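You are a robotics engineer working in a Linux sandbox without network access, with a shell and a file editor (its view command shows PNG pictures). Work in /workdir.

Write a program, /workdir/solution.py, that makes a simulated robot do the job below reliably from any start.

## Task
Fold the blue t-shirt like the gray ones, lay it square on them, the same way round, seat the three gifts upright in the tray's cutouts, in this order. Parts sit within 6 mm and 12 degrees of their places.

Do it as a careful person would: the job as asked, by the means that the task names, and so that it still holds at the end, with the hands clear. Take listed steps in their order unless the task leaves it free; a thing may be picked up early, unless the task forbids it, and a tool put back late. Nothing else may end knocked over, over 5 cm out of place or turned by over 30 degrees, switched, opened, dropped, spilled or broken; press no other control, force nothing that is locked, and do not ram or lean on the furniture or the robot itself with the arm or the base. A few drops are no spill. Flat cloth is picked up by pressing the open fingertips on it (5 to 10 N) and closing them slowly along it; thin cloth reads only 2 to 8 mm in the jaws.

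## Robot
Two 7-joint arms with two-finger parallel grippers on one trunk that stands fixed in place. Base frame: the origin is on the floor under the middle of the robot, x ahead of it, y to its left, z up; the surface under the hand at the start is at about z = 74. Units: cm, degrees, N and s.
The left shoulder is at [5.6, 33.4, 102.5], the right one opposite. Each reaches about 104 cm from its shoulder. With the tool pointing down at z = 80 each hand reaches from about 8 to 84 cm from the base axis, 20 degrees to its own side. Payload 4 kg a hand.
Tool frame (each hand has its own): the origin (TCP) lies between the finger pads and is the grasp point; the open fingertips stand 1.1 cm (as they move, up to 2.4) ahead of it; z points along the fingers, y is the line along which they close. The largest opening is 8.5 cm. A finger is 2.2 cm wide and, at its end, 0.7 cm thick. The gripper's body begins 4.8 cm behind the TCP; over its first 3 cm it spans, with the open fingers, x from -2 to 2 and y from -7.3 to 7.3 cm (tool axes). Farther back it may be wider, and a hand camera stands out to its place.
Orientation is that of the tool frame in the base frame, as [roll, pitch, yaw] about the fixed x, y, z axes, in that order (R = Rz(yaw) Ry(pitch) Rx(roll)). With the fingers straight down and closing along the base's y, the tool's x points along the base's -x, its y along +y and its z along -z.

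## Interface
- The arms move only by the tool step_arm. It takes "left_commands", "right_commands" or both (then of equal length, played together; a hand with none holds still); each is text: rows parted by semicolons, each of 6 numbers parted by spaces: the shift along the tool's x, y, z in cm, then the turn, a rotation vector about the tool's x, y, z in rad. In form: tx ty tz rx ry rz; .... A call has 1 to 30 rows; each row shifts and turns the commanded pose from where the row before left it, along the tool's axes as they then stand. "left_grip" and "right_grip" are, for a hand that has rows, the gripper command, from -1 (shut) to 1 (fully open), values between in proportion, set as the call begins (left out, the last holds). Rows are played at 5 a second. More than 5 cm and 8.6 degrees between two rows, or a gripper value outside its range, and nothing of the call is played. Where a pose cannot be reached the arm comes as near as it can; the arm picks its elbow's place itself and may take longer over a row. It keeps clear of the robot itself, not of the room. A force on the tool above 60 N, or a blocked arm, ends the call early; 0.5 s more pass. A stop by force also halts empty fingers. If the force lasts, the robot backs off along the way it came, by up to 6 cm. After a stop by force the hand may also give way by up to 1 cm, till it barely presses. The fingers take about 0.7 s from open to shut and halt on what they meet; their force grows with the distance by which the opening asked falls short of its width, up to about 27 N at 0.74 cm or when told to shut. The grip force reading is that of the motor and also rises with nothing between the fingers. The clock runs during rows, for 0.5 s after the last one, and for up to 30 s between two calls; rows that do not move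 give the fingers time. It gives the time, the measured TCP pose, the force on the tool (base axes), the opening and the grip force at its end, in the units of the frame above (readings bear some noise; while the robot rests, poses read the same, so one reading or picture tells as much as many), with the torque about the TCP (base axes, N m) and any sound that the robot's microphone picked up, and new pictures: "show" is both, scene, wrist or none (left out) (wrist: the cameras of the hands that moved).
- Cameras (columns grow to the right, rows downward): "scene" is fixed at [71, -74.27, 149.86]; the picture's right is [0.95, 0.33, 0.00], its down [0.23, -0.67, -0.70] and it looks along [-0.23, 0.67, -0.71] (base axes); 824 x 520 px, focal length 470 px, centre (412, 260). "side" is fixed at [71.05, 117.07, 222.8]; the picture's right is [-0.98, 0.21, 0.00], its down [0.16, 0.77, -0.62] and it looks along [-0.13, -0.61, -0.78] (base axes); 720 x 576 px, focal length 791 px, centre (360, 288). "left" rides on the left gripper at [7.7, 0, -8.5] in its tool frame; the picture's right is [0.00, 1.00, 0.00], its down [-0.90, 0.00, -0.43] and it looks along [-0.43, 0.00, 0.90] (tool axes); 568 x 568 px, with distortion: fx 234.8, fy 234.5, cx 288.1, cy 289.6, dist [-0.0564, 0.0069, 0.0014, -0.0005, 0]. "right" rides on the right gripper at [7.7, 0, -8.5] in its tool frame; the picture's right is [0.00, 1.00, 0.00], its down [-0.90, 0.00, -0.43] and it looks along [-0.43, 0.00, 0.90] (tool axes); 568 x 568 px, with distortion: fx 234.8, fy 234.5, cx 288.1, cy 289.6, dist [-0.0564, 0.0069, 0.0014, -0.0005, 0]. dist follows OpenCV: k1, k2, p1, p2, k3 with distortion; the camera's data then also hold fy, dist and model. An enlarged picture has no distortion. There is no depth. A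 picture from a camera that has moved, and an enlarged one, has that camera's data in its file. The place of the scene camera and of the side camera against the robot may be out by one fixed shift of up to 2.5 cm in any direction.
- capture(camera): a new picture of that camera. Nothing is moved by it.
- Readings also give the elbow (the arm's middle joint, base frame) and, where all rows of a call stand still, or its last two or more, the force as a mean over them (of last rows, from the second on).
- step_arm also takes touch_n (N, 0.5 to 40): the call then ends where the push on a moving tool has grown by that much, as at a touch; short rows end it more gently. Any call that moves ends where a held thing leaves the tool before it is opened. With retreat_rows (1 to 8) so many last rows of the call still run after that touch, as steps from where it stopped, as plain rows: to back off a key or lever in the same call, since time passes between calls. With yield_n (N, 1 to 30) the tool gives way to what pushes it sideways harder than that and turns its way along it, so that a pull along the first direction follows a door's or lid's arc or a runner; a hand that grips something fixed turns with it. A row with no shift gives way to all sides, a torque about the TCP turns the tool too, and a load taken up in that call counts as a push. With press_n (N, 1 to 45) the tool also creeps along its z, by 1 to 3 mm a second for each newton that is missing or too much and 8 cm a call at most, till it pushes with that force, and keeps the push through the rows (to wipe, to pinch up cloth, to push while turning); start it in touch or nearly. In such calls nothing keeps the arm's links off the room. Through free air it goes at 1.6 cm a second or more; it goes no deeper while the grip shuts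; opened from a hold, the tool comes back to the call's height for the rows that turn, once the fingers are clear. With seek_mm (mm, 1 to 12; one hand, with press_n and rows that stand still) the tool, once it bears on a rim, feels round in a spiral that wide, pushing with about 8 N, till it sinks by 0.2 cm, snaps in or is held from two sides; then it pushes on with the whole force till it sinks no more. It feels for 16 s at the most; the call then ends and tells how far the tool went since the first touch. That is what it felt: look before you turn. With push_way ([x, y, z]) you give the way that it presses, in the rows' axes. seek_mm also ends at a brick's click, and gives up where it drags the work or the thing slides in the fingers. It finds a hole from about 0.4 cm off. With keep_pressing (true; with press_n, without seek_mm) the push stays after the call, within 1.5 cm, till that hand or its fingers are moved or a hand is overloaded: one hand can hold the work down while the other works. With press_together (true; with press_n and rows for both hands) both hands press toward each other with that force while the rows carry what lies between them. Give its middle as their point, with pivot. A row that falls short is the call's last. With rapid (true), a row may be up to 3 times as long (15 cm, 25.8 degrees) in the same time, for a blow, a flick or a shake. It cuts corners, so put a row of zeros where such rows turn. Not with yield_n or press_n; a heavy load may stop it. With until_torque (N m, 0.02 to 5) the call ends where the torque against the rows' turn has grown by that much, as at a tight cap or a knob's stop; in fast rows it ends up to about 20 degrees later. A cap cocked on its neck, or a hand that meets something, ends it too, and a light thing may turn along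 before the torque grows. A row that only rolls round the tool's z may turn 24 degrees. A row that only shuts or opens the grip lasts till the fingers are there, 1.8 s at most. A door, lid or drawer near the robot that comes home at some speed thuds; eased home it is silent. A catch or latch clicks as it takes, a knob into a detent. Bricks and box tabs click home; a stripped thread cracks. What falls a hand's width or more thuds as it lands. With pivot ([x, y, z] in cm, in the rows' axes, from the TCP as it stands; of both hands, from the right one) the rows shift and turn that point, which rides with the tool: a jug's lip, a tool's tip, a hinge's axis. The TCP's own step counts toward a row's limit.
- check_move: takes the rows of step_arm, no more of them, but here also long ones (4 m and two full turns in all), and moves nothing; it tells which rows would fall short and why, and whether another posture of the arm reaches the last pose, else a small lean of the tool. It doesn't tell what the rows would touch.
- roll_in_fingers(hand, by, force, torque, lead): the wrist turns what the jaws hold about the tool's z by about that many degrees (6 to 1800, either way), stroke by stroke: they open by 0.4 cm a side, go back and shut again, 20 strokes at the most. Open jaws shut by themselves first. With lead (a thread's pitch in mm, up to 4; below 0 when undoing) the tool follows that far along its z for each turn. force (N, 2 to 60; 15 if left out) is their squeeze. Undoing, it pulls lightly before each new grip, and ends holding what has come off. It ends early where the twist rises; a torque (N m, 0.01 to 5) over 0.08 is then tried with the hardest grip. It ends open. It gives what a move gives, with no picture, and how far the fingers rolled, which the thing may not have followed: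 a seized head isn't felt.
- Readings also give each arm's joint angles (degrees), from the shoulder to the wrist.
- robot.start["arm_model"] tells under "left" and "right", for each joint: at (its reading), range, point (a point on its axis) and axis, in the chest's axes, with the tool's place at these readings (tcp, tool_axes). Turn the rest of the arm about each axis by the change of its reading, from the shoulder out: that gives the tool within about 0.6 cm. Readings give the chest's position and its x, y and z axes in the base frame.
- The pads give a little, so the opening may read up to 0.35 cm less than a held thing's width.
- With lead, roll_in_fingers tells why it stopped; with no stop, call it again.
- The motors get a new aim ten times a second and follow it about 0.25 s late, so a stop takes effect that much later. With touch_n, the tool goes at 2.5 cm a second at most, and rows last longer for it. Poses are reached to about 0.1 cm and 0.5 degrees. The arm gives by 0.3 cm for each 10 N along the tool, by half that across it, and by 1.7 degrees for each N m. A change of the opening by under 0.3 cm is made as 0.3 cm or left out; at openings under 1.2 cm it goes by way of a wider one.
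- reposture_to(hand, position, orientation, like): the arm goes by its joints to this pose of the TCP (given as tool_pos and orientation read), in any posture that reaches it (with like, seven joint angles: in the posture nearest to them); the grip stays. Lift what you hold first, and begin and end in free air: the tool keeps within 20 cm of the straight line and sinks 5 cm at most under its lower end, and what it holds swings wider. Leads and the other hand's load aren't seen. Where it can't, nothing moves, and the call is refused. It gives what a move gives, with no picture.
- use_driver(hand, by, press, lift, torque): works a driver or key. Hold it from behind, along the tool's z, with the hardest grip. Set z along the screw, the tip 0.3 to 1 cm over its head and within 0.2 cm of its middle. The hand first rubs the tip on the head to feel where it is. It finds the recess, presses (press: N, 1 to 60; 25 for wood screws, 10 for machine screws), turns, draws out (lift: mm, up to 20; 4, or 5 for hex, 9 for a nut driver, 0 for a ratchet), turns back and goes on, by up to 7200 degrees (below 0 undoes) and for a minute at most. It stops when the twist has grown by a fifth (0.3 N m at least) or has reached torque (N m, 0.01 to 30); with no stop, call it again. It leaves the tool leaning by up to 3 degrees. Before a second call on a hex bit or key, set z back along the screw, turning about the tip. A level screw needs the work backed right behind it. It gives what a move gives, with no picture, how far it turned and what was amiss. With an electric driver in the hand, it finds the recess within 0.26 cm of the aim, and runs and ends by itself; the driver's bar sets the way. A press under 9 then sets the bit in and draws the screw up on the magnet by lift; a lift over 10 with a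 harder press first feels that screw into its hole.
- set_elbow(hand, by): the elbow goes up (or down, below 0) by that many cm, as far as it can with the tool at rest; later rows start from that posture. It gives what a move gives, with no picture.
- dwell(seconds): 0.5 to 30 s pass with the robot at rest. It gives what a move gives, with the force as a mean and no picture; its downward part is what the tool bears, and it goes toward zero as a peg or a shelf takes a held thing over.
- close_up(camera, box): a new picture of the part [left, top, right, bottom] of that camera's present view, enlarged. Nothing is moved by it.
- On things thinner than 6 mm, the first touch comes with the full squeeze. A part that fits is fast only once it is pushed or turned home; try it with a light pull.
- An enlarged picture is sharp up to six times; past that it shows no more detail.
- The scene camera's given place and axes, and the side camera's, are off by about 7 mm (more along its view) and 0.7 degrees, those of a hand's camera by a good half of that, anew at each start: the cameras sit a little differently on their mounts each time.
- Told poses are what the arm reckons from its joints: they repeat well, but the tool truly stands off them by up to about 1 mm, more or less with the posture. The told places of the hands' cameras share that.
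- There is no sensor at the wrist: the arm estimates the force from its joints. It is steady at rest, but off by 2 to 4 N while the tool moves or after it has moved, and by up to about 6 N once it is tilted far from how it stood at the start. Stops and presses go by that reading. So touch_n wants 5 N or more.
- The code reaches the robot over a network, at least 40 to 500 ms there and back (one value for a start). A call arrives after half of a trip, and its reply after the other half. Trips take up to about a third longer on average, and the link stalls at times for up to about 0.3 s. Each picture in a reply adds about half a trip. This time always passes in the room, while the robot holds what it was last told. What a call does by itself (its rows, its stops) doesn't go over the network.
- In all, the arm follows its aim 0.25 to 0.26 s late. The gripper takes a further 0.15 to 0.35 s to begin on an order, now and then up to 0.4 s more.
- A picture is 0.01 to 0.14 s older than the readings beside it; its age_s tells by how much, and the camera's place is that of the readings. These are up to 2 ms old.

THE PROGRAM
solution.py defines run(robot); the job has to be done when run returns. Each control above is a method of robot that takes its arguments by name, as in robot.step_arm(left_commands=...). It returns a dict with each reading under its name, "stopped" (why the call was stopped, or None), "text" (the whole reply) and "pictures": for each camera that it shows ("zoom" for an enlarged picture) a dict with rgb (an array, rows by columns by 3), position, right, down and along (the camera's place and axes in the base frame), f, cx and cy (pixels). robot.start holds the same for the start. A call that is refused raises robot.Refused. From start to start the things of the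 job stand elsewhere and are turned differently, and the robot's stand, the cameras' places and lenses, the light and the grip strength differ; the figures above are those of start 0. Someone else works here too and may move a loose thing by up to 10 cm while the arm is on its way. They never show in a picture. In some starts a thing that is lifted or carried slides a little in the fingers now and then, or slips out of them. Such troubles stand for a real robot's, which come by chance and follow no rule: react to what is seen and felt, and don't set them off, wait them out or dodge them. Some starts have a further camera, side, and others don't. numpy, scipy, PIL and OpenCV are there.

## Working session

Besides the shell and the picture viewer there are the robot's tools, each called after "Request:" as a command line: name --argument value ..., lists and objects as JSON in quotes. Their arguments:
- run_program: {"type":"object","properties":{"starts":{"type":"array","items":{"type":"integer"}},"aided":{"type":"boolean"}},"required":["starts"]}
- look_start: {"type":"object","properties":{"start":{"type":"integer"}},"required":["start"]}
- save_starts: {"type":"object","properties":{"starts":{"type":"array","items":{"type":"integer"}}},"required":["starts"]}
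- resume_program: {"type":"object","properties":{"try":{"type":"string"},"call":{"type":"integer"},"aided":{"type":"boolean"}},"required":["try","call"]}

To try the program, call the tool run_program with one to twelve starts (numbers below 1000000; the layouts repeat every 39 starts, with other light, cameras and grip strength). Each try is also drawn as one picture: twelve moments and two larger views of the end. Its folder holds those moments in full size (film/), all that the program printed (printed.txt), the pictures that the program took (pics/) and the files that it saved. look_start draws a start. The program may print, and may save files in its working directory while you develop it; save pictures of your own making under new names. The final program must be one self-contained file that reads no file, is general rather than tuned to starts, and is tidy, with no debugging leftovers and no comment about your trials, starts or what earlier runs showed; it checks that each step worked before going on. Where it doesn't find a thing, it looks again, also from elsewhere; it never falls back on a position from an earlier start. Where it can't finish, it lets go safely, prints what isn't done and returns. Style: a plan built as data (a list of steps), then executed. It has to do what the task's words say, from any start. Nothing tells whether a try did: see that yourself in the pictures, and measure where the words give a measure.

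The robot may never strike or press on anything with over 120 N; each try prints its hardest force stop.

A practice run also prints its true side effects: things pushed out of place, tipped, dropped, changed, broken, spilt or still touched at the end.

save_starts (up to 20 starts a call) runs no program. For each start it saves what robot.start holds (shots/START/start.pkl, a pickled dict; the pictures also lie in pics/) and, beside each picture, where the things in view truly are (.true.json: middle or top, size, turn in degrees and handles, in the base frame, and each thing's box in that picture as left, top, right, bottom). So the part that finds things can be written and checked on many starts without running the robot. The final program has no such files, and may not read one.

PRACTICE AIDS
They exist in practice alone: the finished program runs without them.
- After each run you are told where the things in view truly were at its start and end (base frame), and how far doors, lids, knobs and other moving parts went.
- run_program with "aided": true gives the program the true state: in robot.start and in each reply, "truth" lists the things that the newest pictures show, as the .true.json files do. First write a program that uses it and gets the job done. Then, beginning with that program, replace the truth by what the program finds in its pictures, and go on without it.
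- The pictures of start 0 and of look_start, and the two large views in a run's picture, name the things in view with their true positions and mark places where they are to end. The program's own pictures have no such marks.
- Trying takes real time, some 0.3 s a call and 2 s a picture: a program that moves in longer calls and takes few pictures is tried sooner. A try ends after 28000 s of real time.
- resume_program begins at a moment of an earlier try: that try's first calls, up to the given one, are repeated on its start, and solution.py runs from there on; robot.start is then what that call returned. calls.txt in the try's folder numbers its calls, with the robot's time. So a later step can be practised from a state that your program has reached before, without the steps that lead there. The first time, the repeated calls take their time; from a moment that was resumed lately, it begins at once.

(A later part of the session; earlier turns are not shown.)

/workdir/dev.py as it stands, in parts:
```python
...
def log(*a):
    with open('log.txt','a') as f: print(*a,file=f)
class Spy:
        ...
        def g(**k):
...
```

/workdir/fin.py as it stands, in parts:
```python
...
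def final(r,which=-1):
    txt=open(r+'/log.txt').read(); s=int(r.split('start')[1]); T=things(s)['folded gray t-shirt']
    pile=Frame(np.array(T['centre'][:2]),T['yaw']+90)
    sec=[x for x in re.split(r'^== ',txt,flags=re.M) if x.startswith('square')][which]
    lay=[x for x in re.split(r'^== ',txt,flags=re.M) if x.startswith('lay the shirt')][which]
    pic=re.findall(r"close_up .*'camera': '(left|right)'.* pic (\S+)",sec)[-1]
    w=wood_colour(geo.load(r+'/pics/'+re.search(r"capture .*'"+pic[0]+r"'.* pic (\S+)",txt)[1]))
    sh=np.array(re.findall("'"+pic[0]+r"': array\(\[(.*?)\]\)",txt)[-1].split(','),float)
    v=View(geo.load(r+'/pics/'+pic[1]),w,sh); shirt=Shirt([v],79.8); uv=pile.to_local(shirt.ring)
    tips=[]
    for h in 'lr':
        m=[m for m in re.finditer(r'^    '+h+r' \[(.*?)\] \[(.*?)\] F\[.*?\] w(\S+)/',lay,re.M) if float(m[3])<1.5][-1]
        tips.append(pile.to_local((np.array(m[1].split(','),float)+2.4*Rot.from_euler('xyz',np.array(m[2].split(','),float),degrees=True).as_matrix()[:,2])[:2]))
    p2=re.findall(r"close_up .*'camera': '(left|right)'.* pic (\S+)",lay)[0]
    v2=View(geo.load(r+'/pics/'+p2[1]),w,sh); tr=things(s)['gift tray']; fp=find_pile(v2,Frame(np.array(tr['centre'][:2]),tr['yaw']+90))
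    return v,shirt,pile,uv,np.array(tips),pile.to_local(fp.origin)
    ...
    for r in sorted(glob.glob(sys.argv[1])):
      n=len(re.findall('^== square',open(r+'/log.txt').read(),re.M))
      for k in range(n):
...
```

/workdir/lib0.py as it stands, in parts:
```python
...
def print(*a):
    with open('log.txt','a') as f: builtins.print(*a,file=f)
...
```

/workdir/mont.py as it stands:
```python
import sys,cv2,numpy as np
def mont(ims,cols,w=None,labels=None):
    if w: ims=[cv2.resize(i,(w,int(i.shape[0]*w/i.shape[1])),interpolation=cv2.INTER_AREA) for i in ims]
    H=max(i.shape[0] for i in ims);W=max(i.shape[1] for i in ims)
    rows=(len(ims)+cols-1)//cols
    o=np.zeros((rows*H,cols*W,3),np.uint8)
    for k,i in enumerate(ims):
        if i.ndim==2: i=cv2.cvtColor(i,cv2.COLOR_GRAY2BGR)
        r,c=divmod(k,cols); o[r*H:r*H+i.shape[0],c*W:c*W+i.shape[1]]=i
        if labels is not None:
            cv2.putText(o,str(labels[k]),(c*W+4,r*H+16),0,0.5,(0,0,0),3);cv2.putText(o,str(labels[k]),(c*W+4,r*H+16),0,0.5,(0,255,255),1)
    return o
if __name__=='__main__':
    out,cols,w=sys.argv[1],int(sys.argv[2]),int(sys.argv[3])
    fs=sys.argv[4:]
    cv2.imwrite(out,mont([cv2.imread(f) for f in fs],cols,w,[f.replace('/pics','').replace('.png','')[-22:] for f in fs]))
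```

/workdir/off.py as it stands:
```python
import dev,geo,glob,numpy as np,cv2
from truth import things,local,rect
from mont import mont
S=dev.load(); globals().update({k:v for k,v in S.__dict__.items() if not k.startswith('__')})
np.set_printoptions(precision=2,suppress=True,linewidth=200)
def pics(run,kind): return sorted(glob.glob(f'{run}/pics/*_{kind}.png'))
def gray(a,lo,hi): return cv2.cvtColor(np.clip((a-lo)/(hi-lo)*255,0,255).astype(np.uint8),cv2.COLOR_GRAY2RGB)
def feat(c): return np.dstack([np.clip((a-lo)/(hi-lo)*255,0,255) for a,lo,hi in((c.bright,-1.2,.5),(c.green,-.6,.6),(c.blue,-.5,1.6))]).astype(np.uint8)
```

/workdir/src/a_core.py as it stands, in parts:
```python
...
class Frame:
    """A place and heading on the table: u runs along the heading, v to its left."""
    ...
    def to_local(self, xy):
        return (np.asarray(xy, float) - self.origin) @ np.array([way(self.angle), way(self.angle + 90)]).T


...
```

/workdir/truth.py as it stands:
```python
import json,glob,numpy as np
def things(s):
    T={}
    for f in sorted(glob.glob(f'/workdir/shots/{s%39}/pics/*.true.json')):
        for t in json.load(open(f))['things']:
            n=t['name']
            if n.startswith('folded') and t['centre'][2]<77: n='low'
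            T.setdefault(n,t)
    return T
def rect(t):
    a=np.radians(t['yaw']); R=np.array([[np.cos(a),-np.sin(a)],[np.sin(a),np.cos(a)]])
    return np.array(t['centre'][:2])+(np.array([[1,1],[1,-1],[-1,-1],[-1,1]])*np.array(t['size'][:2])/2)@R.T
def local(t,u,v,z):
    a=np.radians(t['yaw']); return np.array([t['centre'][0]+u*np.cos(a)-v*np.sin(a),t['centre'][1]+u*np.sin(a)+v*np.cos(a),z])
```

```bash
cd /workdir; sed -i "s/x.startswith('square')/x.startswith('check that')/; s/'^== square'/'^== check that'/" fin.py; python3 fin.py 'runs/018*' 2>&1 | tail -12; python3 - <<'E'
import re,glob,ast,numpy as np
from off import *
for r in sorted(glob.glob('runs/01[78]*')):
    L=open(r+'/log.txt').read().split('\n')
    for i,l in enumerate(L):
        if l.startswith("TRUTH {'name': 'blue") and not L[i-3].startswith('== pat') and 'gray' in L[i+1]:
            b=ast.literal_eval(l[6:]); g=ast.literal_eval(L[i+1][6:])
            P=Frame(np.array(g['centre'][:2]),g['yaw']+90)
            c=P.to_local(np.array(b['corners'])[:,:2])
            print(r[5:],'c',P.to_local(np.array(b['centre'][:2])).round(1),'neck',P.to_local(np.array(b['neck'][:2])).round(1),'top',b['top_z'],'open',b['lies_open'],'corn',c.round(0).astype(int).tolist())
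E
```

```text
3042 u -11.6(-10.9)..11.2  v -9.5(-8.6)..11.5(10.6) area 411 tips [-7.6  6.  -7.7 -5.6] pile err [-0.2  0.1]
3050 u -11.0(-10.8)..12.1  v -8.2(-7.8)..9.8(9.6) area 387 tips [-7.5  6.5 -7.3 -6.4] pile err [0.1 0.2]
3069 u -11.5(-11.4)..12.0  v -10.0(-9.2)..9.0(8.0) area 386 tips [-7.8  4.6 -7.4 -6.6] pile err [-0.3 -0.7]
3074 u -11.8(-11.7)..10.9  v -10.2(-9.7)..10.3(9.8) area 412 tips [-7.8  7.2 -8.2 -6.8] pile err [-0.2 -0. ]
3512 u -10.9(-10.5)..11.8  v -10.0(-8.9)..8.4(8.3) area 374 tips [-7.1  6.5 -7.6 -6.4] pile err [0.3 0.2]
3512 u -10.8(-10.6)..11.4  v -10.8(-9.4)..9.4(9.0) area 384 tips [-6.9  7.2 -7.4 -6.5] pile err [0.3 0.2]
3525 u -12.6(-12.5)..9.7  v -9.6(-9.2)..9.5(9.3) area 398 tips [-8.8  7.2 -8.9 -7.2] pile err [-0.2  0.2]
3525 u -12.5(-12.2)..9.1  v -11.5(-10.5)..9.3(9.1) area 401 tips [-8.7  6.9 -8.4 -6.4] pile err [-0.2  0.2]
017_start3003 c [0.  0.7] neck [13.   0.1] top 83.0 open 0.33 corn [[-8, -8], [12, -8], [9, 11], [-9, 10]]
017_start3003 c [-0.1  0.7] neck [13.   0.1] top 82.6 open 0.34 corn [[-9, -9], [12, -8], [9, 11], [-9, 10]]
017_start3004 c [-1.  0.] neck [12.4 -2.3] top 83.5 open 0.32 corn [[-10, -8], [11, -10], [13, 7], [-9, 10]]
017_start3004 c [-1.  0.] neck [12.4 -2.3] top 82.9 open 0.32 corn [[-9, -9], [11, -10], [13, 7], [-9, 10]]
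017_start3008 c [-1.  -0.1] neck [10.9 -1.4] top 83.1 open 0.27 corn [[-9, -9], [12, -7], [9, 8], [-9, 9]]
017_start3008 c [-1.  -0.1] neck [10.9 -1.4] top 82.1 open 0.28 corn [[-10, -9], [12, -7], [9, 8], [-10, 9]]
017_start3011 c [-0.  -0.2] neck [11.7 -2.4] top 83.1 open 0.28 corn [[-8, 9], [-8, -9], [9, -10], [7, 12]]
017_start3011 c [-0.  -0.2] neck [11.6 -2.4] top 83.1 open 0.28 corn [[-8, 9], [-9, -9], [12, -8], [7, 12]]
017_start3021 c [-0.5 -0. ] neck [11.8 -0.6] top 82.8 open 0.27 corn [[-9, -8], [10, -9], [10, 8], [-8, 9]]
017_start3021 c [-0.6 -0. ] neck [11.8 -0.7] top 82.2 open 0.27 corn [[-9, -8], [10, -9], [10, 8], [-9, 9]]
017_start3029 c [-0.4 -0.2] neck [12.  -1.5] top 82.8 open 0.31 corn [[-8, 10], [-9, -9], [11, -10], [10, 9]]
017_start3029 c [-0.4 -0.2] neck [12.  -1.5] top 81.7 open 0.31 corn [[-9, 10], [-10, -9], [11, -10], [10, 9]]
018_start3042 c [-1.6  0.7] neck [10.7  0.3] top 83.0 open 0.29 corn [[9, -8], [9, 11], [-9, 9], [-11, -7]]
018_start3042 c [-1.6  0.7] neck [10.7  0.3] top 82.9 open 0.29 corn [[9, -8], [9, 11], [-9, 9], [-12, -7]]
018_start3042 c [-1.6  0.7] neck [10.7  0.3] top 82.8 open 0.3 corn [[9, -8], [9, 11], [-9, 9], [-12, -7]]
018_start3050 c [-1.4  0.9] neck [11.   0.4] top 83.0 open 0.26 corn [[-10, 8], [-10, -8], [9, -8], [10, 8]]
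018_start3050 c [-1.4  0.9] neck [11.   0.4] top 82.9 open 0.26 corn [[-10, 9], [-10, -8], [9, -8], [10, 8]]
018_start3050 c [-1.4  0.9] neck [11.   0.1] top 82.5 open 0.27 corn [[-10, 9], [-10, -8], [9, -8], [11, 8]]
018_start3069 c [-1.3 -0.7] neck [11.1 -2. ] top 82.8 open 0.25 corn [[-10, 7], [-10, -7], [12, -7], [11, 5]]
018_start3069 c [-1.3 -0.7] neck [11. -2.] top 82.8 open 0.26 corn [[-11, 7], [-11, -8], [11, -7], [11, 5]]
018_start3069 c [-1.3 -0.7] neck [11.1 -1.9] top 82.4 open 0.26 corn [[-11, 7], [-11, -8], [12, -7], [7, 9]]
018_start3074 c [-1.9  0.5] neck [9.5 0.7] top 82.7 open 0.28 corn [[-10, -8], [9, -9], [8, 9], [-11, 9]]
018_start3074 c [-1.9  0.5] neck [9.5 0.7] top 82.7 open 0.28 corn [[-10, -8], [9, -9], [8, 9], [-11, 9]]
018_start3074 c [-1.8  0.5] neck [9.8 0.5] top 82.0 open 0.29 corn [[-10, -8], [9, -10], [8, 9], [-11, 9]]
018_start3512 c [-1.2 -0.7] neck [10.9 -1. ] top 83.0 open 0.26 corn [[-10, -8], [12, -7], [11, 6], [-9, 8]]
018_start3512 c [-1.6 -0.1] neck [10.9 -0.1] top 82.7 open 0.26 corn [[-10, -7], [9, -7], [10, 8], [-10, 8]]
018_start3525 c [-2.9 -0.2] neck [ 8.7 -0.3] top 82.9 open 0.26 corn [[-12, -9], [8, -8], [7, 8], [-11, 9]]
018_start3525 c [-2.5 -0.4] neck [ 7.8 -2.8] top 82.2 open 0.26 corn [[-11, -8], [7, -11], [7, 8], [-11, 9]]
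```

```bash
cd /workdir; python3 - <<'E'
import glob,cv2
from mont import mont
ims=[];lab=[]
for s in (3042,3069,3525,3074):
    r=f'runs/018_start{s}'
    fs=sorted(glob.glob(r+'/look*'))
    k=[i for i,f in enumerate(fs) if 'fold_hem_up' in f][0]
    for f in fs[k-3:k+2]:
        ims.append(cv2.imread(f)); lab.append(f'{s} '+f.split('look')[-1][:-4])
cv2.imwrite('/tmp/m.png',mont(ims,5,380,lab))
E
```

```text
(no output)
```

View /tmp/m.png

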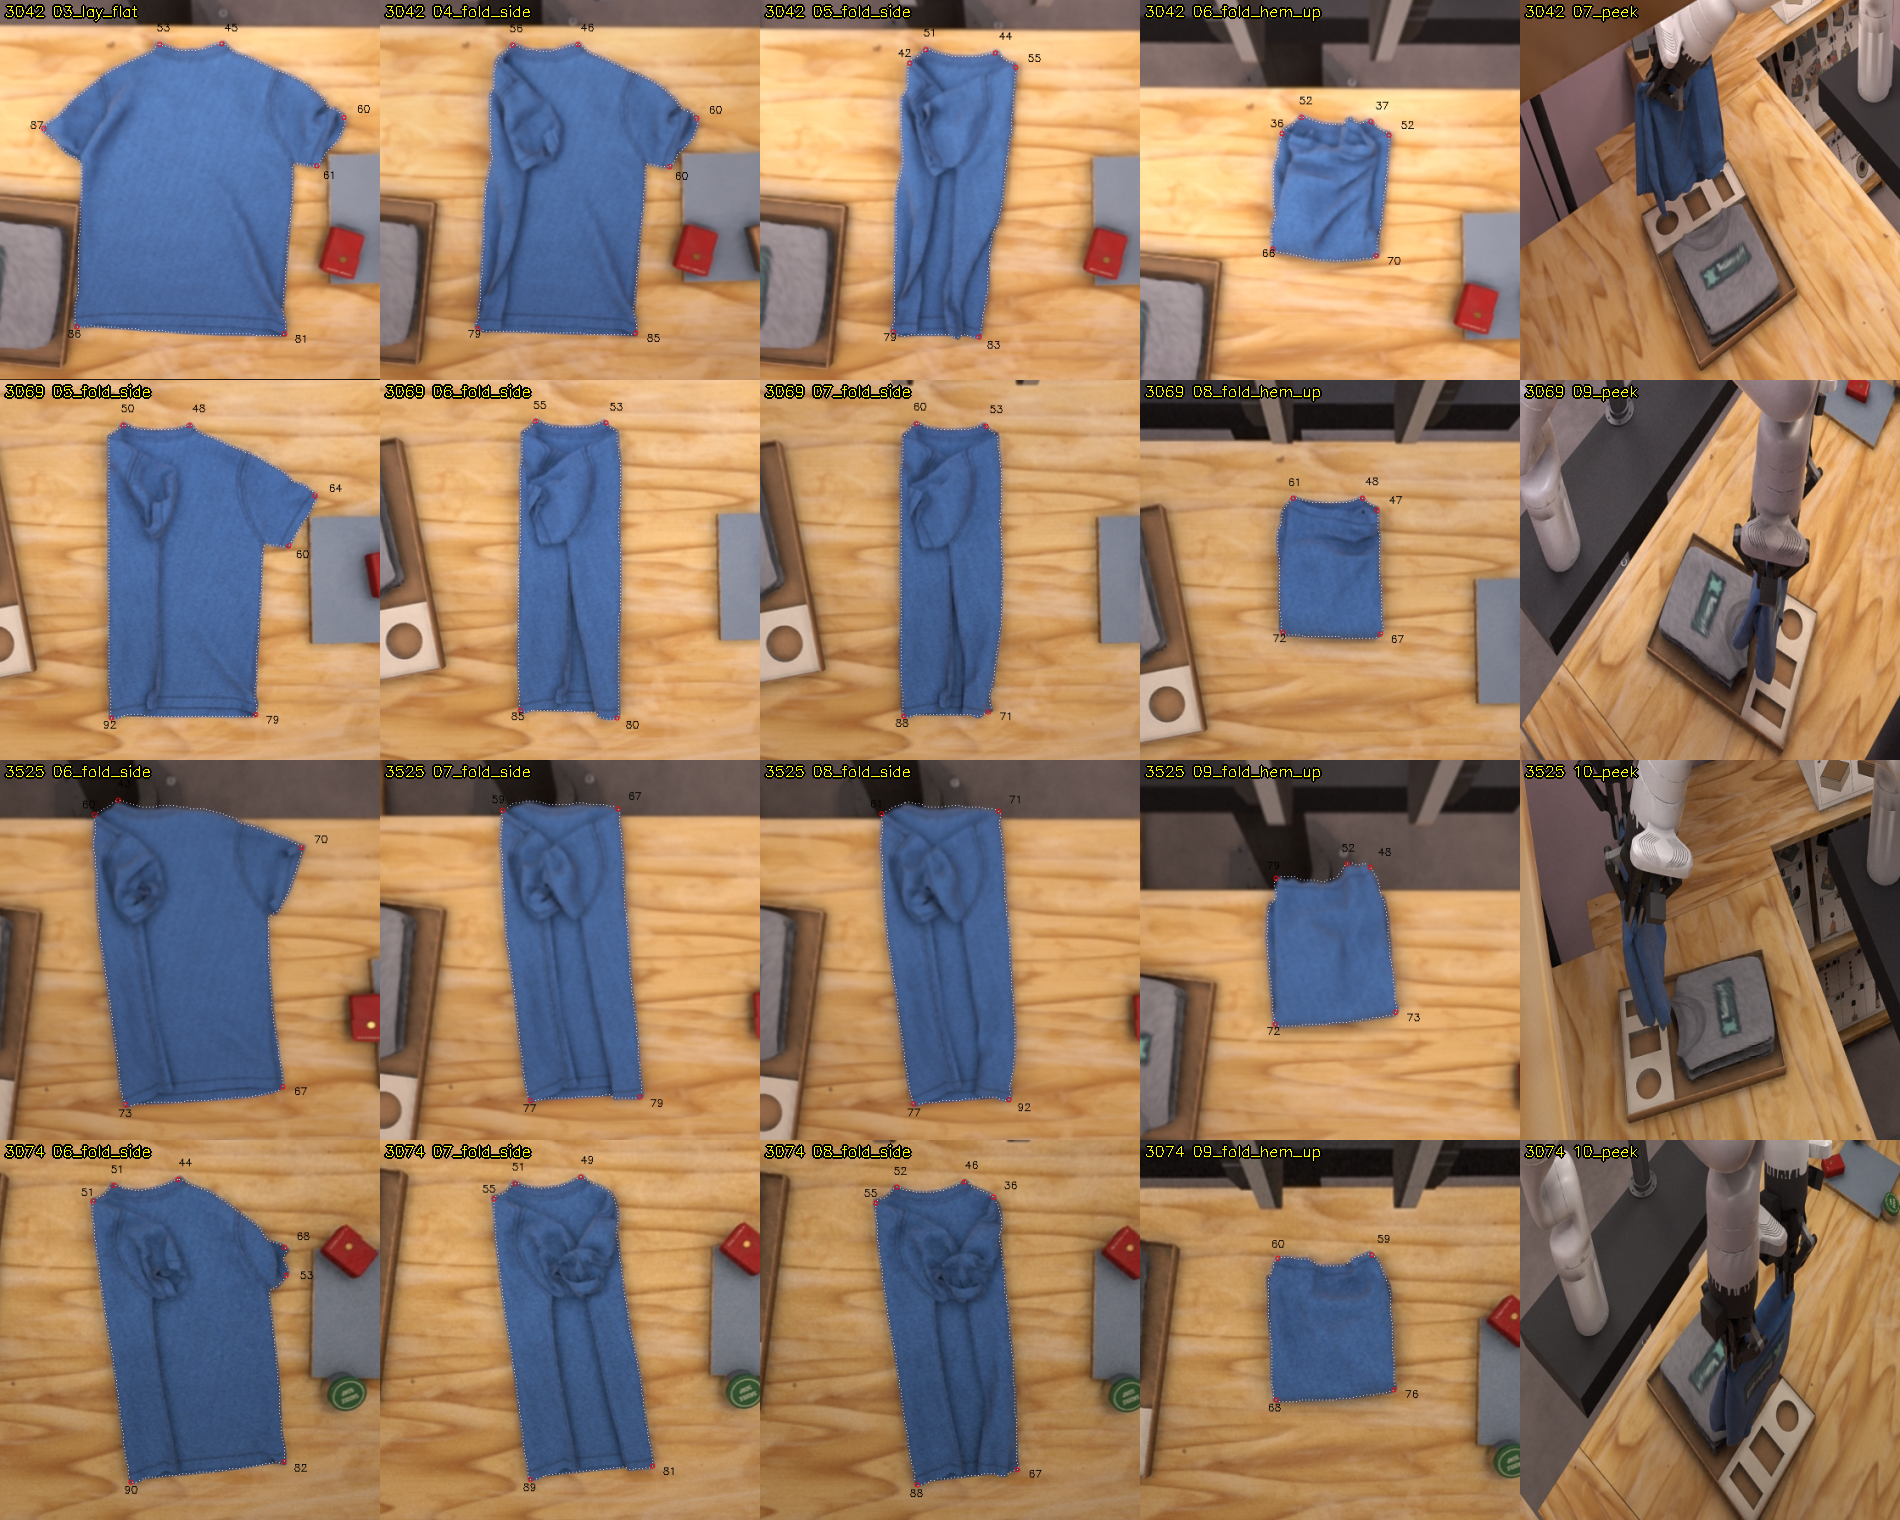

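```bash
cd /workdir; grep -E "^work" runs/018*/log.txt | cut -c1-200; awk '/^== fold the shirt.s right/,/^== check the shirt.s width/' runs/018_start3042/log.txt | cut -c1-150 | head -70
```

```text
runs/018_start3042/log.txt:work Frame(origin=array([28.5, 11. ]), angle=0) tray Frame(origin=array([ 63.5, -24. ]), angle=-96)
runs/018_start3050/log.txt:work Frame(origin=array([29., 17.]), angle=5) tray Frame(origin=array([ 62. , -17.5]), angle=75)
runs/018_start3069/log.txt:work Frame(origin=array([28.5, 16. ]), angle=0) tray Frame(origin=array([ 52. , -18.5]), angle=12)
runs/018_start3074/log.txt:work Frame(origin=array([30.5,  9. ]), angle=10) tray Frame(origin=array([ 47., -26.]), angle=-9)
runs/018_start3512/log.txt:work Frame(origin=array([28.5,  4. ]), angle=0) tray Frame(origin=array([ 51., -37.]), angle=-9)
runs/018_start3525/log.txt:work Frame(origin=array([28.5, 17. ]), angle=0) tray Frame(origin=array([ 61.5, -16. ]), angle=-6)
== fold the shirt's right side in
#42 step_arm 6s sim 3.8 T=129.4
    l [69.63, -3.93, 79.5] [-179.9, -12.1, -2.6] F[0.8, -0.7, -0.8] w3.0/0.1 J[34, 65, 5, 44, 2, 60, -31]
    r [42.3, -10.2, 79.47] [180.0, 0.3, -2.5] F[2.5, -0.1, -2.8] w2.95/0.0 J[30, 37, -2, 109, 2, 35, -36]
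#43 step_arm 10s sim 1.8 T=131.2
    l [69.73, -3.99, 76.81] [-179.9, -12.0, -2.1] F[0.9, -1.9, 0.4] w3.0/0.0 J[34, 67, 5, 44, 2, 58, -31]
    r [42.62, -10.29, 76.63] [-179.9, 0.2, -2.5] F[1.3, 1.2, 0.8] w2.95/0.1 J[30, 40, -2, 109, 2, 31, -36]
#44 step_arm 49s sim 6.2 T=137.4
    l [69.72, -3.98, 76.83] [-180.0, -11.9, -2.0] F[0.7, -0.2, 2.0] w0.36/6.3 J[34, 67, 5, 44, 2, 58, -31]
    r [42.61, -10.3, 76.69] [179.9, 0.1, -2.5] F[3.2, 1.8, 2.2] w0.41/25.3 J[30, 40, -2, 109, 2, 31, -36]
#45 step_arm 25s sim 3.4 T=140.8
    l [70.11, 3.2, 77.97] [-179.8, -11.7, -2.3] F[2.3, -0.2, 0.0] w0.36/6.4 J[29, 62, 4, 56, 2, 53, -26]
    r [42.77, 9.69, 77.73] [-166.0, -11.4, -3.9] F[2.8, 2.4, -1.8] w0.36/25.0 J[50, 43, 1, 102, 0, 17, -52]
#46 step_arm 12s sim 2.0 T=142.8
    l [70.1, 3.22, 77.92] [-179.8, -11.6, -2.3] F[2.2, -0.7, -0.9] w3.48/0.0 J[29, 62, 4, 56, 2, 53, -26]
    r [42.76, 9.65, 77.75] [-166.0, -11.4, -3.9] F[2.6, 2.5, -2.0] w3.48/0.0 J[50, 43, 1, 102, 0, 17, -52]
#47 step_arm 8s sim 2.3 T=145.1
    l [70.05, 3.32, 100.03] [175.2, -11.4, -1.7] F[2.1, -1.2, -1.2] w3.48/0.1 J[25, 51, 2, 37, -1, 80, -22]
    r [42.76, 9.42, 100.06] [-163.2, -12.9, -4.5] F[1.5, 1.6, -1.3] w3.48/0.1 J[49, 22, 0, 91, 0, 46, -51]
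#48 step_arm 3s sim 3.1 T=148.2
    l [45.61, 9.79, 116.07] [-180.0, 0.2, 0.1] F[1.3, -0.5, -1.0] w3.48/0.0 J[30, 21, 1, 60, 0, 100, -30]
    r [42.31, -28.21, 107.8] [180.0, 0.1, 0.4] F[3.5, 4.5, -3.4] w3.48/0.0 J[15, 8, 10, 92, -1, 80, -5]
#49 close_up 1s {'camera': 'left', 'box': [71, 0, 506, 318]} pic 068_zoom.png
LOOK 4 fold_side area 1019 print 0 whole True hems 0 [51.7 13.5]
EXPECT the right fold off 0.5..1.3 allowed 2.0
EXPECT the right fold's lower end off -0.4..-0.2 allowed 3.0
== fold the shirt's left side in
#50 step_arm 5s sim 5.0 T=153.2
    l [41.82, 30.91, 79.54] [-180.0, 0.0, -2.7] F[1.2, -0.6, -0.6] w2.95/0.1 J[5, 31, 2, 122, -3, 27, 2]
    r [70.34, 21.82, 79.99] [-179.7, -30.0, 27.2] F[0.8, 0.8, -2.7] w2.95/0.1 J[44, 70, 5, 38, 4, 43, -19]
#51 step_arm 11s sim 2.7 T=155.9
    l [41.79, 31.0, 76.65] [179.9, -0.1, -2.6] F[1.0, 0.2, 4.2] w3.0/0.0 J[4, 35, 2, 123, -3, 22, 3]
    r [70.22, 21.93, 76.78] [179.9, -30.1, 27.8] F[1.0, 1.3, 2.1] w3.0/0.2 J[45, 73, 6, 39, 5, 40, -20]
#52 step_arm 37s sim 6.2 T=162.1
    l [41.85, 30.92, 76.73] [179.8, -0.2, -2.1] F[0.7, -2.3, 4.8] w0.29/24.5 J[4, 35, 2, 123, -4, 22, 3]
    r [70.24, 21.94, 76.83] [179.9, -30.3, 27.5] F[2.6, -0.9, 1.8] w0.31/6.3 J[45, 73, 6, 39, 5, 40, -20]
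#53 step_arm 33s sim 4.3 T=166.4
    l [40.36, 5.8, 78.58] [178.2, -2.5, -2.4] F[1.8, 0.7, -0.7] w0.29/25.1 J[41, 37, 4, 111, -5, 29, -31]
    r [69.81, 9.47, 77.51] [-175.6, -29.5, 26.6] F[2.4, 2.4, -1.9] w0.31/6.0 J[32, 60, -3, 68, 4, 22, -8]
#54 step_arm 13s sim 1.8 T=168.2
    l [40.34, 5.83, 78.52] [178.5, -2.1, -2.4] F[2.7, -0.9, -2.0] w3.48/0.0 J[41, 37, 4, 110, -5, 30, -31]
    r [69.81, 9.47, 77.51] [-175.6, -29.5, 26.6] F[2.1, 2.4, -2.7] w3.53/0.2 J[32, 60, -3, 68, 4, 22, -8]
#55 step_arm 10s sim 2.2 T=170.4
    l [40.31, 5.88, 100.09] [178.1, -2.6, -2.4] F[2.1, -0.4, -0.7] w3.48/0.0 J[42, 18, 6, 94, -2, 65, -34]
    r [69.81, 9.51, 100.07] [-175.6, -29.5, 26.6] F[0.5, 1.0, -3.0] w3.53/0.0 J[31, 46, -4, 53, 3, 51, -7]
#56 step_arm 3s sim 3.2 T=173.6
    l [45.76, 13.51, 116.04] [-179.8, 0.1, 0.2] F[0.3, 0.9, -1.1] w3.48/0.0 J[32, 18, 9, 64, -3, 99, -24]
    r [41.9, -24.59, 107.95] [-179.8, -0.5, 0.2] F[2.9, 3.4, -1.4] w3.53/0.1 J[15, 8, 3, 92, 0, 80, -12]
#57 close_up 2s {'camera': 'left', 'box': [73, 0, 508, 318]} pic 079_zoom.png
LOOK 5 fold_side area 629 print 0 whole True hems 0 [51.2  9. ]
EXPECT the left fold off -0.8..0.3 allowed 2.0
EXPECT the left fold's lower end off -1.9..-0.1 allowed 3.0
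== check the shirt's width
```

```bash
cd /workdir; cat src/a_core.py
```

```text
import math
from collections import Counter
from contextlib import suppress
from dataclasses import dataclass
from itertools import combinations, islice, permutations, product
from typing import Callable

import cv2
import numpy as np
from scipy import ndimage, optimize
from scipy.spatial import cKDTree
from scipy.spatial.transform import Rotation

# Lengths are in cm, angles in degrees, forces in N; all places are in the base frame.
TABLE = 74.0
HANDS = ("left", "right")
SIDE = {"left": 1.0, "right": -1.0}
SHOULDER = {"left": np.array([6.0, 33.0, 102.5]), "right": np.array([6.0, -33.0, 102.5])}
UPPER_ARM, FOREARM, WRIST_TO_TCP = 42.1, 31.4, 31.0
FULL_OPENING = 8.5
CAMERA_PLACE = np.array([7.7, 0.0, -8.5])                                     # in the tool frame
CAMERA_AXES = np.array([[0, 1, 0], [-0.902, 0, -0.432], [-0.432, 0, 0.902]]).T  # right, down, along
FINGER_SLOPE = 0.075        # a hand camera sees its own fingers only farther down than this


class Trouble(Exception):
    """A step did not work out."""


class OutOfReach(Trouble):
    """The arms cannot take the poses that were wanted."""


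class NotInView(Trouble):
    """A picture does not show what was looked for."""


# ---------------------------------------------------------------- geometry

def unit(v):
    return np.asarray(v, float) / np.linalg.norm(v)


def way(angle):
    return np.array([math.cos(math.radians(angle)), math.sin(math.radians(angle))])


def bearing(v):
    return math.degrees(math.atan2(v[1], v[0]))


def wrap(angle, period=360.0):
    return (angle + period / 2) % period - period / 2


def dist(a, b):
    return float(np.linalg.norm(np.subtract(a, b)))


def at(xy, z):
    return np.array([xy[0], xy[1], z], float)


def turn_about(axis, angle):
    return Rotation.from_rotvec(unit(axis) * math.radians(angle)).as_matrix()


@dataclass
class Frame:
    """A place and heading on the table: u runs along the heading, v to its left."""
    origin: np.ndarray
    angle: float

    def to_base(self, uv):
        return self.origin + np.asarray(uv, float) @ np.array([way(self.angle), way(self.angle + 90)])

    def to_local(self, xy):
        return (np.asarray(xy, float) - self.origin) @ np.array([way(self.angle), way(self.angle + 90)]).T


# ---------------------------------------------------------------- tool poses

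UPRIGHT = np.zeros(2)
MOST_YAW = 125.0            # the wrist turns this far from the arm's own heading
ARM_RADII = np.array([9.5] * 6 + [6.3, 6.0, 6.0, 5.5, 5.0, 4.0])


def lean_turn(lean):
    return Rotation.from_rotvec(np.radians([lean[1], -lean[0], 0.0])).as_matrix()


class Pose:
    """A tool pose: fingers down with the camera on the side `yaw`, then leant to point along `lean` (degrees)."""

    def __init__(self, p, yaw=0.0, lean=UPRIGHT, ahead=0.0):
        self.yaw, self.lean = float(yaw), np.asarray(lean, float)
        (c, s) = way(yaw)
        self.R = lean_turn(lean) @ np.array([[c, s, 0.0], [s, -c, 0.0], [0.0, 0.0, -1.0]])
        self.p = np.asarray(p, float) - ahead * self.R[:, 2]

    @classmethod
    def from_axes(cls, hand, p, axes):
        lean = math.degrees(math.acos(np.clip(-axes[2, 2], -1, 1))) * way(bearing(axes[:, 2]))
        heading = outward(hand, p)
        return cls(p, heading + wrap(bearing(lean_turn(lean).T @ axes[:, 0]) - heading), lean)

    def point(self, ahead):
        return self.p + ahead * self.R[:, 2]

    def shifted(self, by):
        return Pose(self.p + np.asarray(by, float), self.yaw, self.lean)

    def raised(self, by):
        return self.shifted([0, 0, by])

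    def towards(self, other, share):
        return Pose(*(a + share * (b - a) for a, b in ((self.p, other.p), (self.yaw, other.yaw), (self.lean, other.lean))))

    def angle_to(self, other):
        return math.hypot(other.yaw - self.yaw, dist(other.lean, self.lean))


def outward(hand, point):
    return bearing(np.subtract(point[:2], SHOULDER[hand][:2]))


def allowed_yaw(hand, point, yaw):
    heading = outward(hand, point)
    return float(np.clip(yaw, heading - MOST_YAW, heading + MOST_YAW))


def tips_ahead(opening):
    """How far the fingertips stand ahead of the TCP at this opening."""
    return math.sqrt(5.7 ** 2 - (opening / 2 - 0.55) ** 2) - 3.27


def arm_at(hand, pose):
    """Centres of balls that hold the arm and its camera, elbow up; and whether it takes the pose with a margin."""
    along, camera = pose.R[:, 2], pose.p + pose.R @ CAMERA_PLACE
    wrist = pose.point(-WRIST_TO_TCP)
    reach = wrist - SHOULDER[hand]
    span = np.linalg.norm(reach)
    drop = math.acos(np.clip((span ** 2 + FOREARM ** 2 - UPPER_ARM ** 2) / (2 * span * FOREARM), -1, 1))
    slope = math.asin(reach[2] / span) - drop
    forearm = at(unit(reach[:2]) * math.cos(slope), math.sin(slope))
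    elbow = wrist - FOREARM * forearm
    balls = np.vstack([np.linspace(SHOULDER[hand], elbow, 5)[2:], np.linspace(elbow, wrist, 5)[1:-1],
                       np.linspace(wrist, pose.point(-6), 5), camera])
    return balls, 27.0 < span < 70.5 and forearm @ along > math.cos(math.radians(106)) and camera[2] > TABLE + 8


def within_reach(hand, pose):
    return arm_at(hand, pose)[1]


def cheapest(offers):
    """From each hand's (cost, pose) offers, the poses within reach that cost least with the arms kept apart."""
    def usable(hand):
        for cost, pose in sorted(offers[hand], key=lambda offer: offer[0]):
            balls, reached = arm_at(hand, pose)
            if reached or len(offers[hand]) == 1:
                yield cost, pose, balls

    for count in (1, 70):
        entries = [list(islice(usable(hand), count)) for hand in HANDS]
        if not all(entries):
            raise OutOfReach("a place is out of reach")
        costs, poses, balls = ([[entry[k] for entry in own] for own in entries] for k in range(3))
        gaps = np.linalg.norm(np.array(balls[0])[:, None, :, None] - np.array(balls[1])[None, :, None, :], axis=-1)
        overlap = np.maximum(ARM_RADII[:, None] + ARM_RADII - gaps, 0).max((2, 3))
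        if not overlap.any():
            break
    total = np.add.outer(*costs) + 15 * overlap
    best = np.unravel_index(total.argmin(), total.shape)
    return {hand: own[k] for hand, own, k in zip(HANDS, poses, best)}, float(total.min())


def leaning_offers(hand, point, yaw, wish=UPRIGHT, before=UPRIGHT, ahead=0.0):
    """Poses at a point in all kinds of lean, priced by how far that is from the wish and from the one before."""
    leans = [wish, before] + [size * way(outward(hand, point)) for size in range(0, 70, 3)]
    leans += [size * way(angle) for size in range(10, 51, 10) for angle in range(0, 360, 30)]
    yaw = allowed_yaw(hand, point, yaw)
    return [(dist(lean, wish) + 0.5 * dist(lean, before), Pose(point, yaw, lean, ahead)) for lean in leans]


# ---------------------------------------------------------------- the robot

class Arms:
    """Moves the hands along poses of the base frame and keeps the newest readings."""

    def __init__(self, robot):
        self.robot = robot
        self.reading = robot.start
        self.aim = {hand: self.pose(hand) for hand in HANDS}

    def pose(self, hand):
        axes = Rotation.from_euler("xyz", self.reading[hand + "_orientation"], degrees=True).as_matrix()
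        return Pose.from_axes(hand, self.reading[hand + "_tool_pos"], axes)

    def width(self, hand):
        return self.reading[hand + "_gripper_width"]

    def force(self, hand):
        return np.array(self.reading[hand + "_force"], float)

    def _rows(self, hand, poses):
        rows, before = [], self.aim[hand]
        for pose in poses:
            twist = Rotation.from_matrix(before.R.T @ pose.R).as_rotvec()
            rows.append(" ".join(f"{x:.5f}" for x in (*before.R.T @ (pose.p - before.p), *twist)))
            before = pose
        return "; ".join(rows)

    def play(self, tracks, openings=None, **options):
        """Plays one pose a row for each hand; returns why it ended early, or None."""
        count, stopped = max(len(track) for track in tracks.values()), None
        for first in range(0, count, 30):
            call = dict(options)
            for hand, track in tracks.items():
                poses = (track + track[-1:] * count)[first:min(first + 30, count)]
                call[hand + "_commands"] = self._rows(hand, poses)
                self.aim[hand] = poses[-1]
                if openings and hand in openings:
                    call[hand + "_grip"] = float(np.clip(2 * openings[hand] / FULL_OPENING - 1, -1, 1))
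            self.reading = self.robot.step_arm(**call)
            stopped = self.reading["stopped"] or ("out of reach" in self.reading["text"] and "fell short") or None
            if stopped:
                break
        self.aim.update({hand: self.pose(hand) for hand in tracks})
        return stopped

    def move(self, routes, openings=None, step=4.5, **options):
        """Takes each hand along its route, a pose or a list of poses, keeping the hands in time."""
        routes = {hand: [route] if isinstance(route, Pose) else route for hand, route in routes.items()}
        tracks = {hand: [] for hand in routes}
        before = {hand: self.aim[hand] for hand in routes}
        for leg in range(max(len(route) for route in routes.values())):
            goal = {hand: route[min(leg, len(route) - 1)] for hand, route in routes.items()}
            rows = max(max(dist(before[hand].p, goal[hand].p) / step, before[hand].angle_to(goal[hand]) / 7.5)
                       for hand in routes)
            rows = max(1, math.ceil(rows))
            for hand in routes:
                tracks[hand] += [before[hand].towards(goal[hand], (k + 1) / rows) for k in range(rows)]
            before = goal
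        return self.play(tracks, openings, **options)

    def routes(self, paths, ahead=0.0, keep_lean=False):
        """Poses for paths[hand], a list of (point, yaw), leant as far as the reach and the other arm demand."""
        before = dict(self.aim)
        wish = {hand: before[hand].lean if keep_lean else UPRIGHT for hand in paths}
        routes = {hand: [] for hand in paths}
        for legs in zip(*paths.values()):
            goals = dict(zip(paths, legs))
            starts = {hand: (before[hand].point(ahead), before[hand].yaw) for hand in paths}
            pieces = max(1, *(math.ceil(dist(starts[hand][0], goals[hand][0]) / 14) for hand in paths))
            for share in np.arange(1, pieces + 1) / pieces:
                offers = {hand: [(0.0, before[hand])] for hand in HANDS}
                for hand in paths:
                    point, yaw = (a + share * (b - a) for a, b in zip(starts[hand], goals[hand]))
                    offers[hand] = leaning_offers(hand, point, yaw, wish[hand], before[hand].lean, ahead)
                before = cheapest(offers)[0]
                for hand in paths:
                    routes[hand].append(before[hand])
        return routes

    def go(self, routes, openings=None, **options):
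        """A move through free air that has to arrive."""
        stopped = self.move(routes, openings, **options)
        if stopped == "fell short":
            stopped = self.move({hand: route if isinstance(route, Pose) else route[-1]
                                 for hand, route in routes.items()}, openings, **options)
        if stopped:
            raise Trouble(f"a move ended early: {stopped}")

    def settle(self, hand, route, opening=None):
        """Follows the route, comes to rest, and takes out what the readings show to be amiss."""
        self.go({hand: route + route[-1:] * 2}, opening and {hand: opening}, step=3.0)
        self.go({hand: route[-1]})

    def grip(self, openings, rows=4, **options):
        """Sets the openings while the hands hold their place."""
        tracks = {hand: [self.aim[hand].raised(0.02 * (k % 2)) for k in range(rows)] for hand in openings}
        return self.play(tracks, openings, **options)

    def reposture(self, hand, pose):
        """Goes to a pose by the joints, into the posture with the elbow up and a little outward."""
        angles = Rotation.from_matrix(pose.R).as_euler("xyz", degrees=True)
        side = SIDE[hand]
        try:
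            self.reading = self.robot.reposture_to(hand=hand, position=pose.p.tolist(), orientation=angles.tolist(),
                                                   like=[-12 * side, 22, -25 * side, 75, 8 * side, 88, 0])
        except self.robot.Refused:
            self.go({hand: pose})
        self.aim[hand] = self.pose(hand)

    def twisted(self, hand):
        """Whether the shoulder has wound itself out of that posture."""
        _, lift, twist = self.reading[hand + "_joint angles"][:3]
        return lift < 0 or not -75 < twist * SIDE[hand] < 35

    def picture(self, camera):
        return self.robot.capture(camera=camera)["pictures"][camera]

    def close_up(self, camera, box):
        return self.robot.close_up(camera=camera, box=[int(x) for x in box])["pictures"]["zoom"]
```

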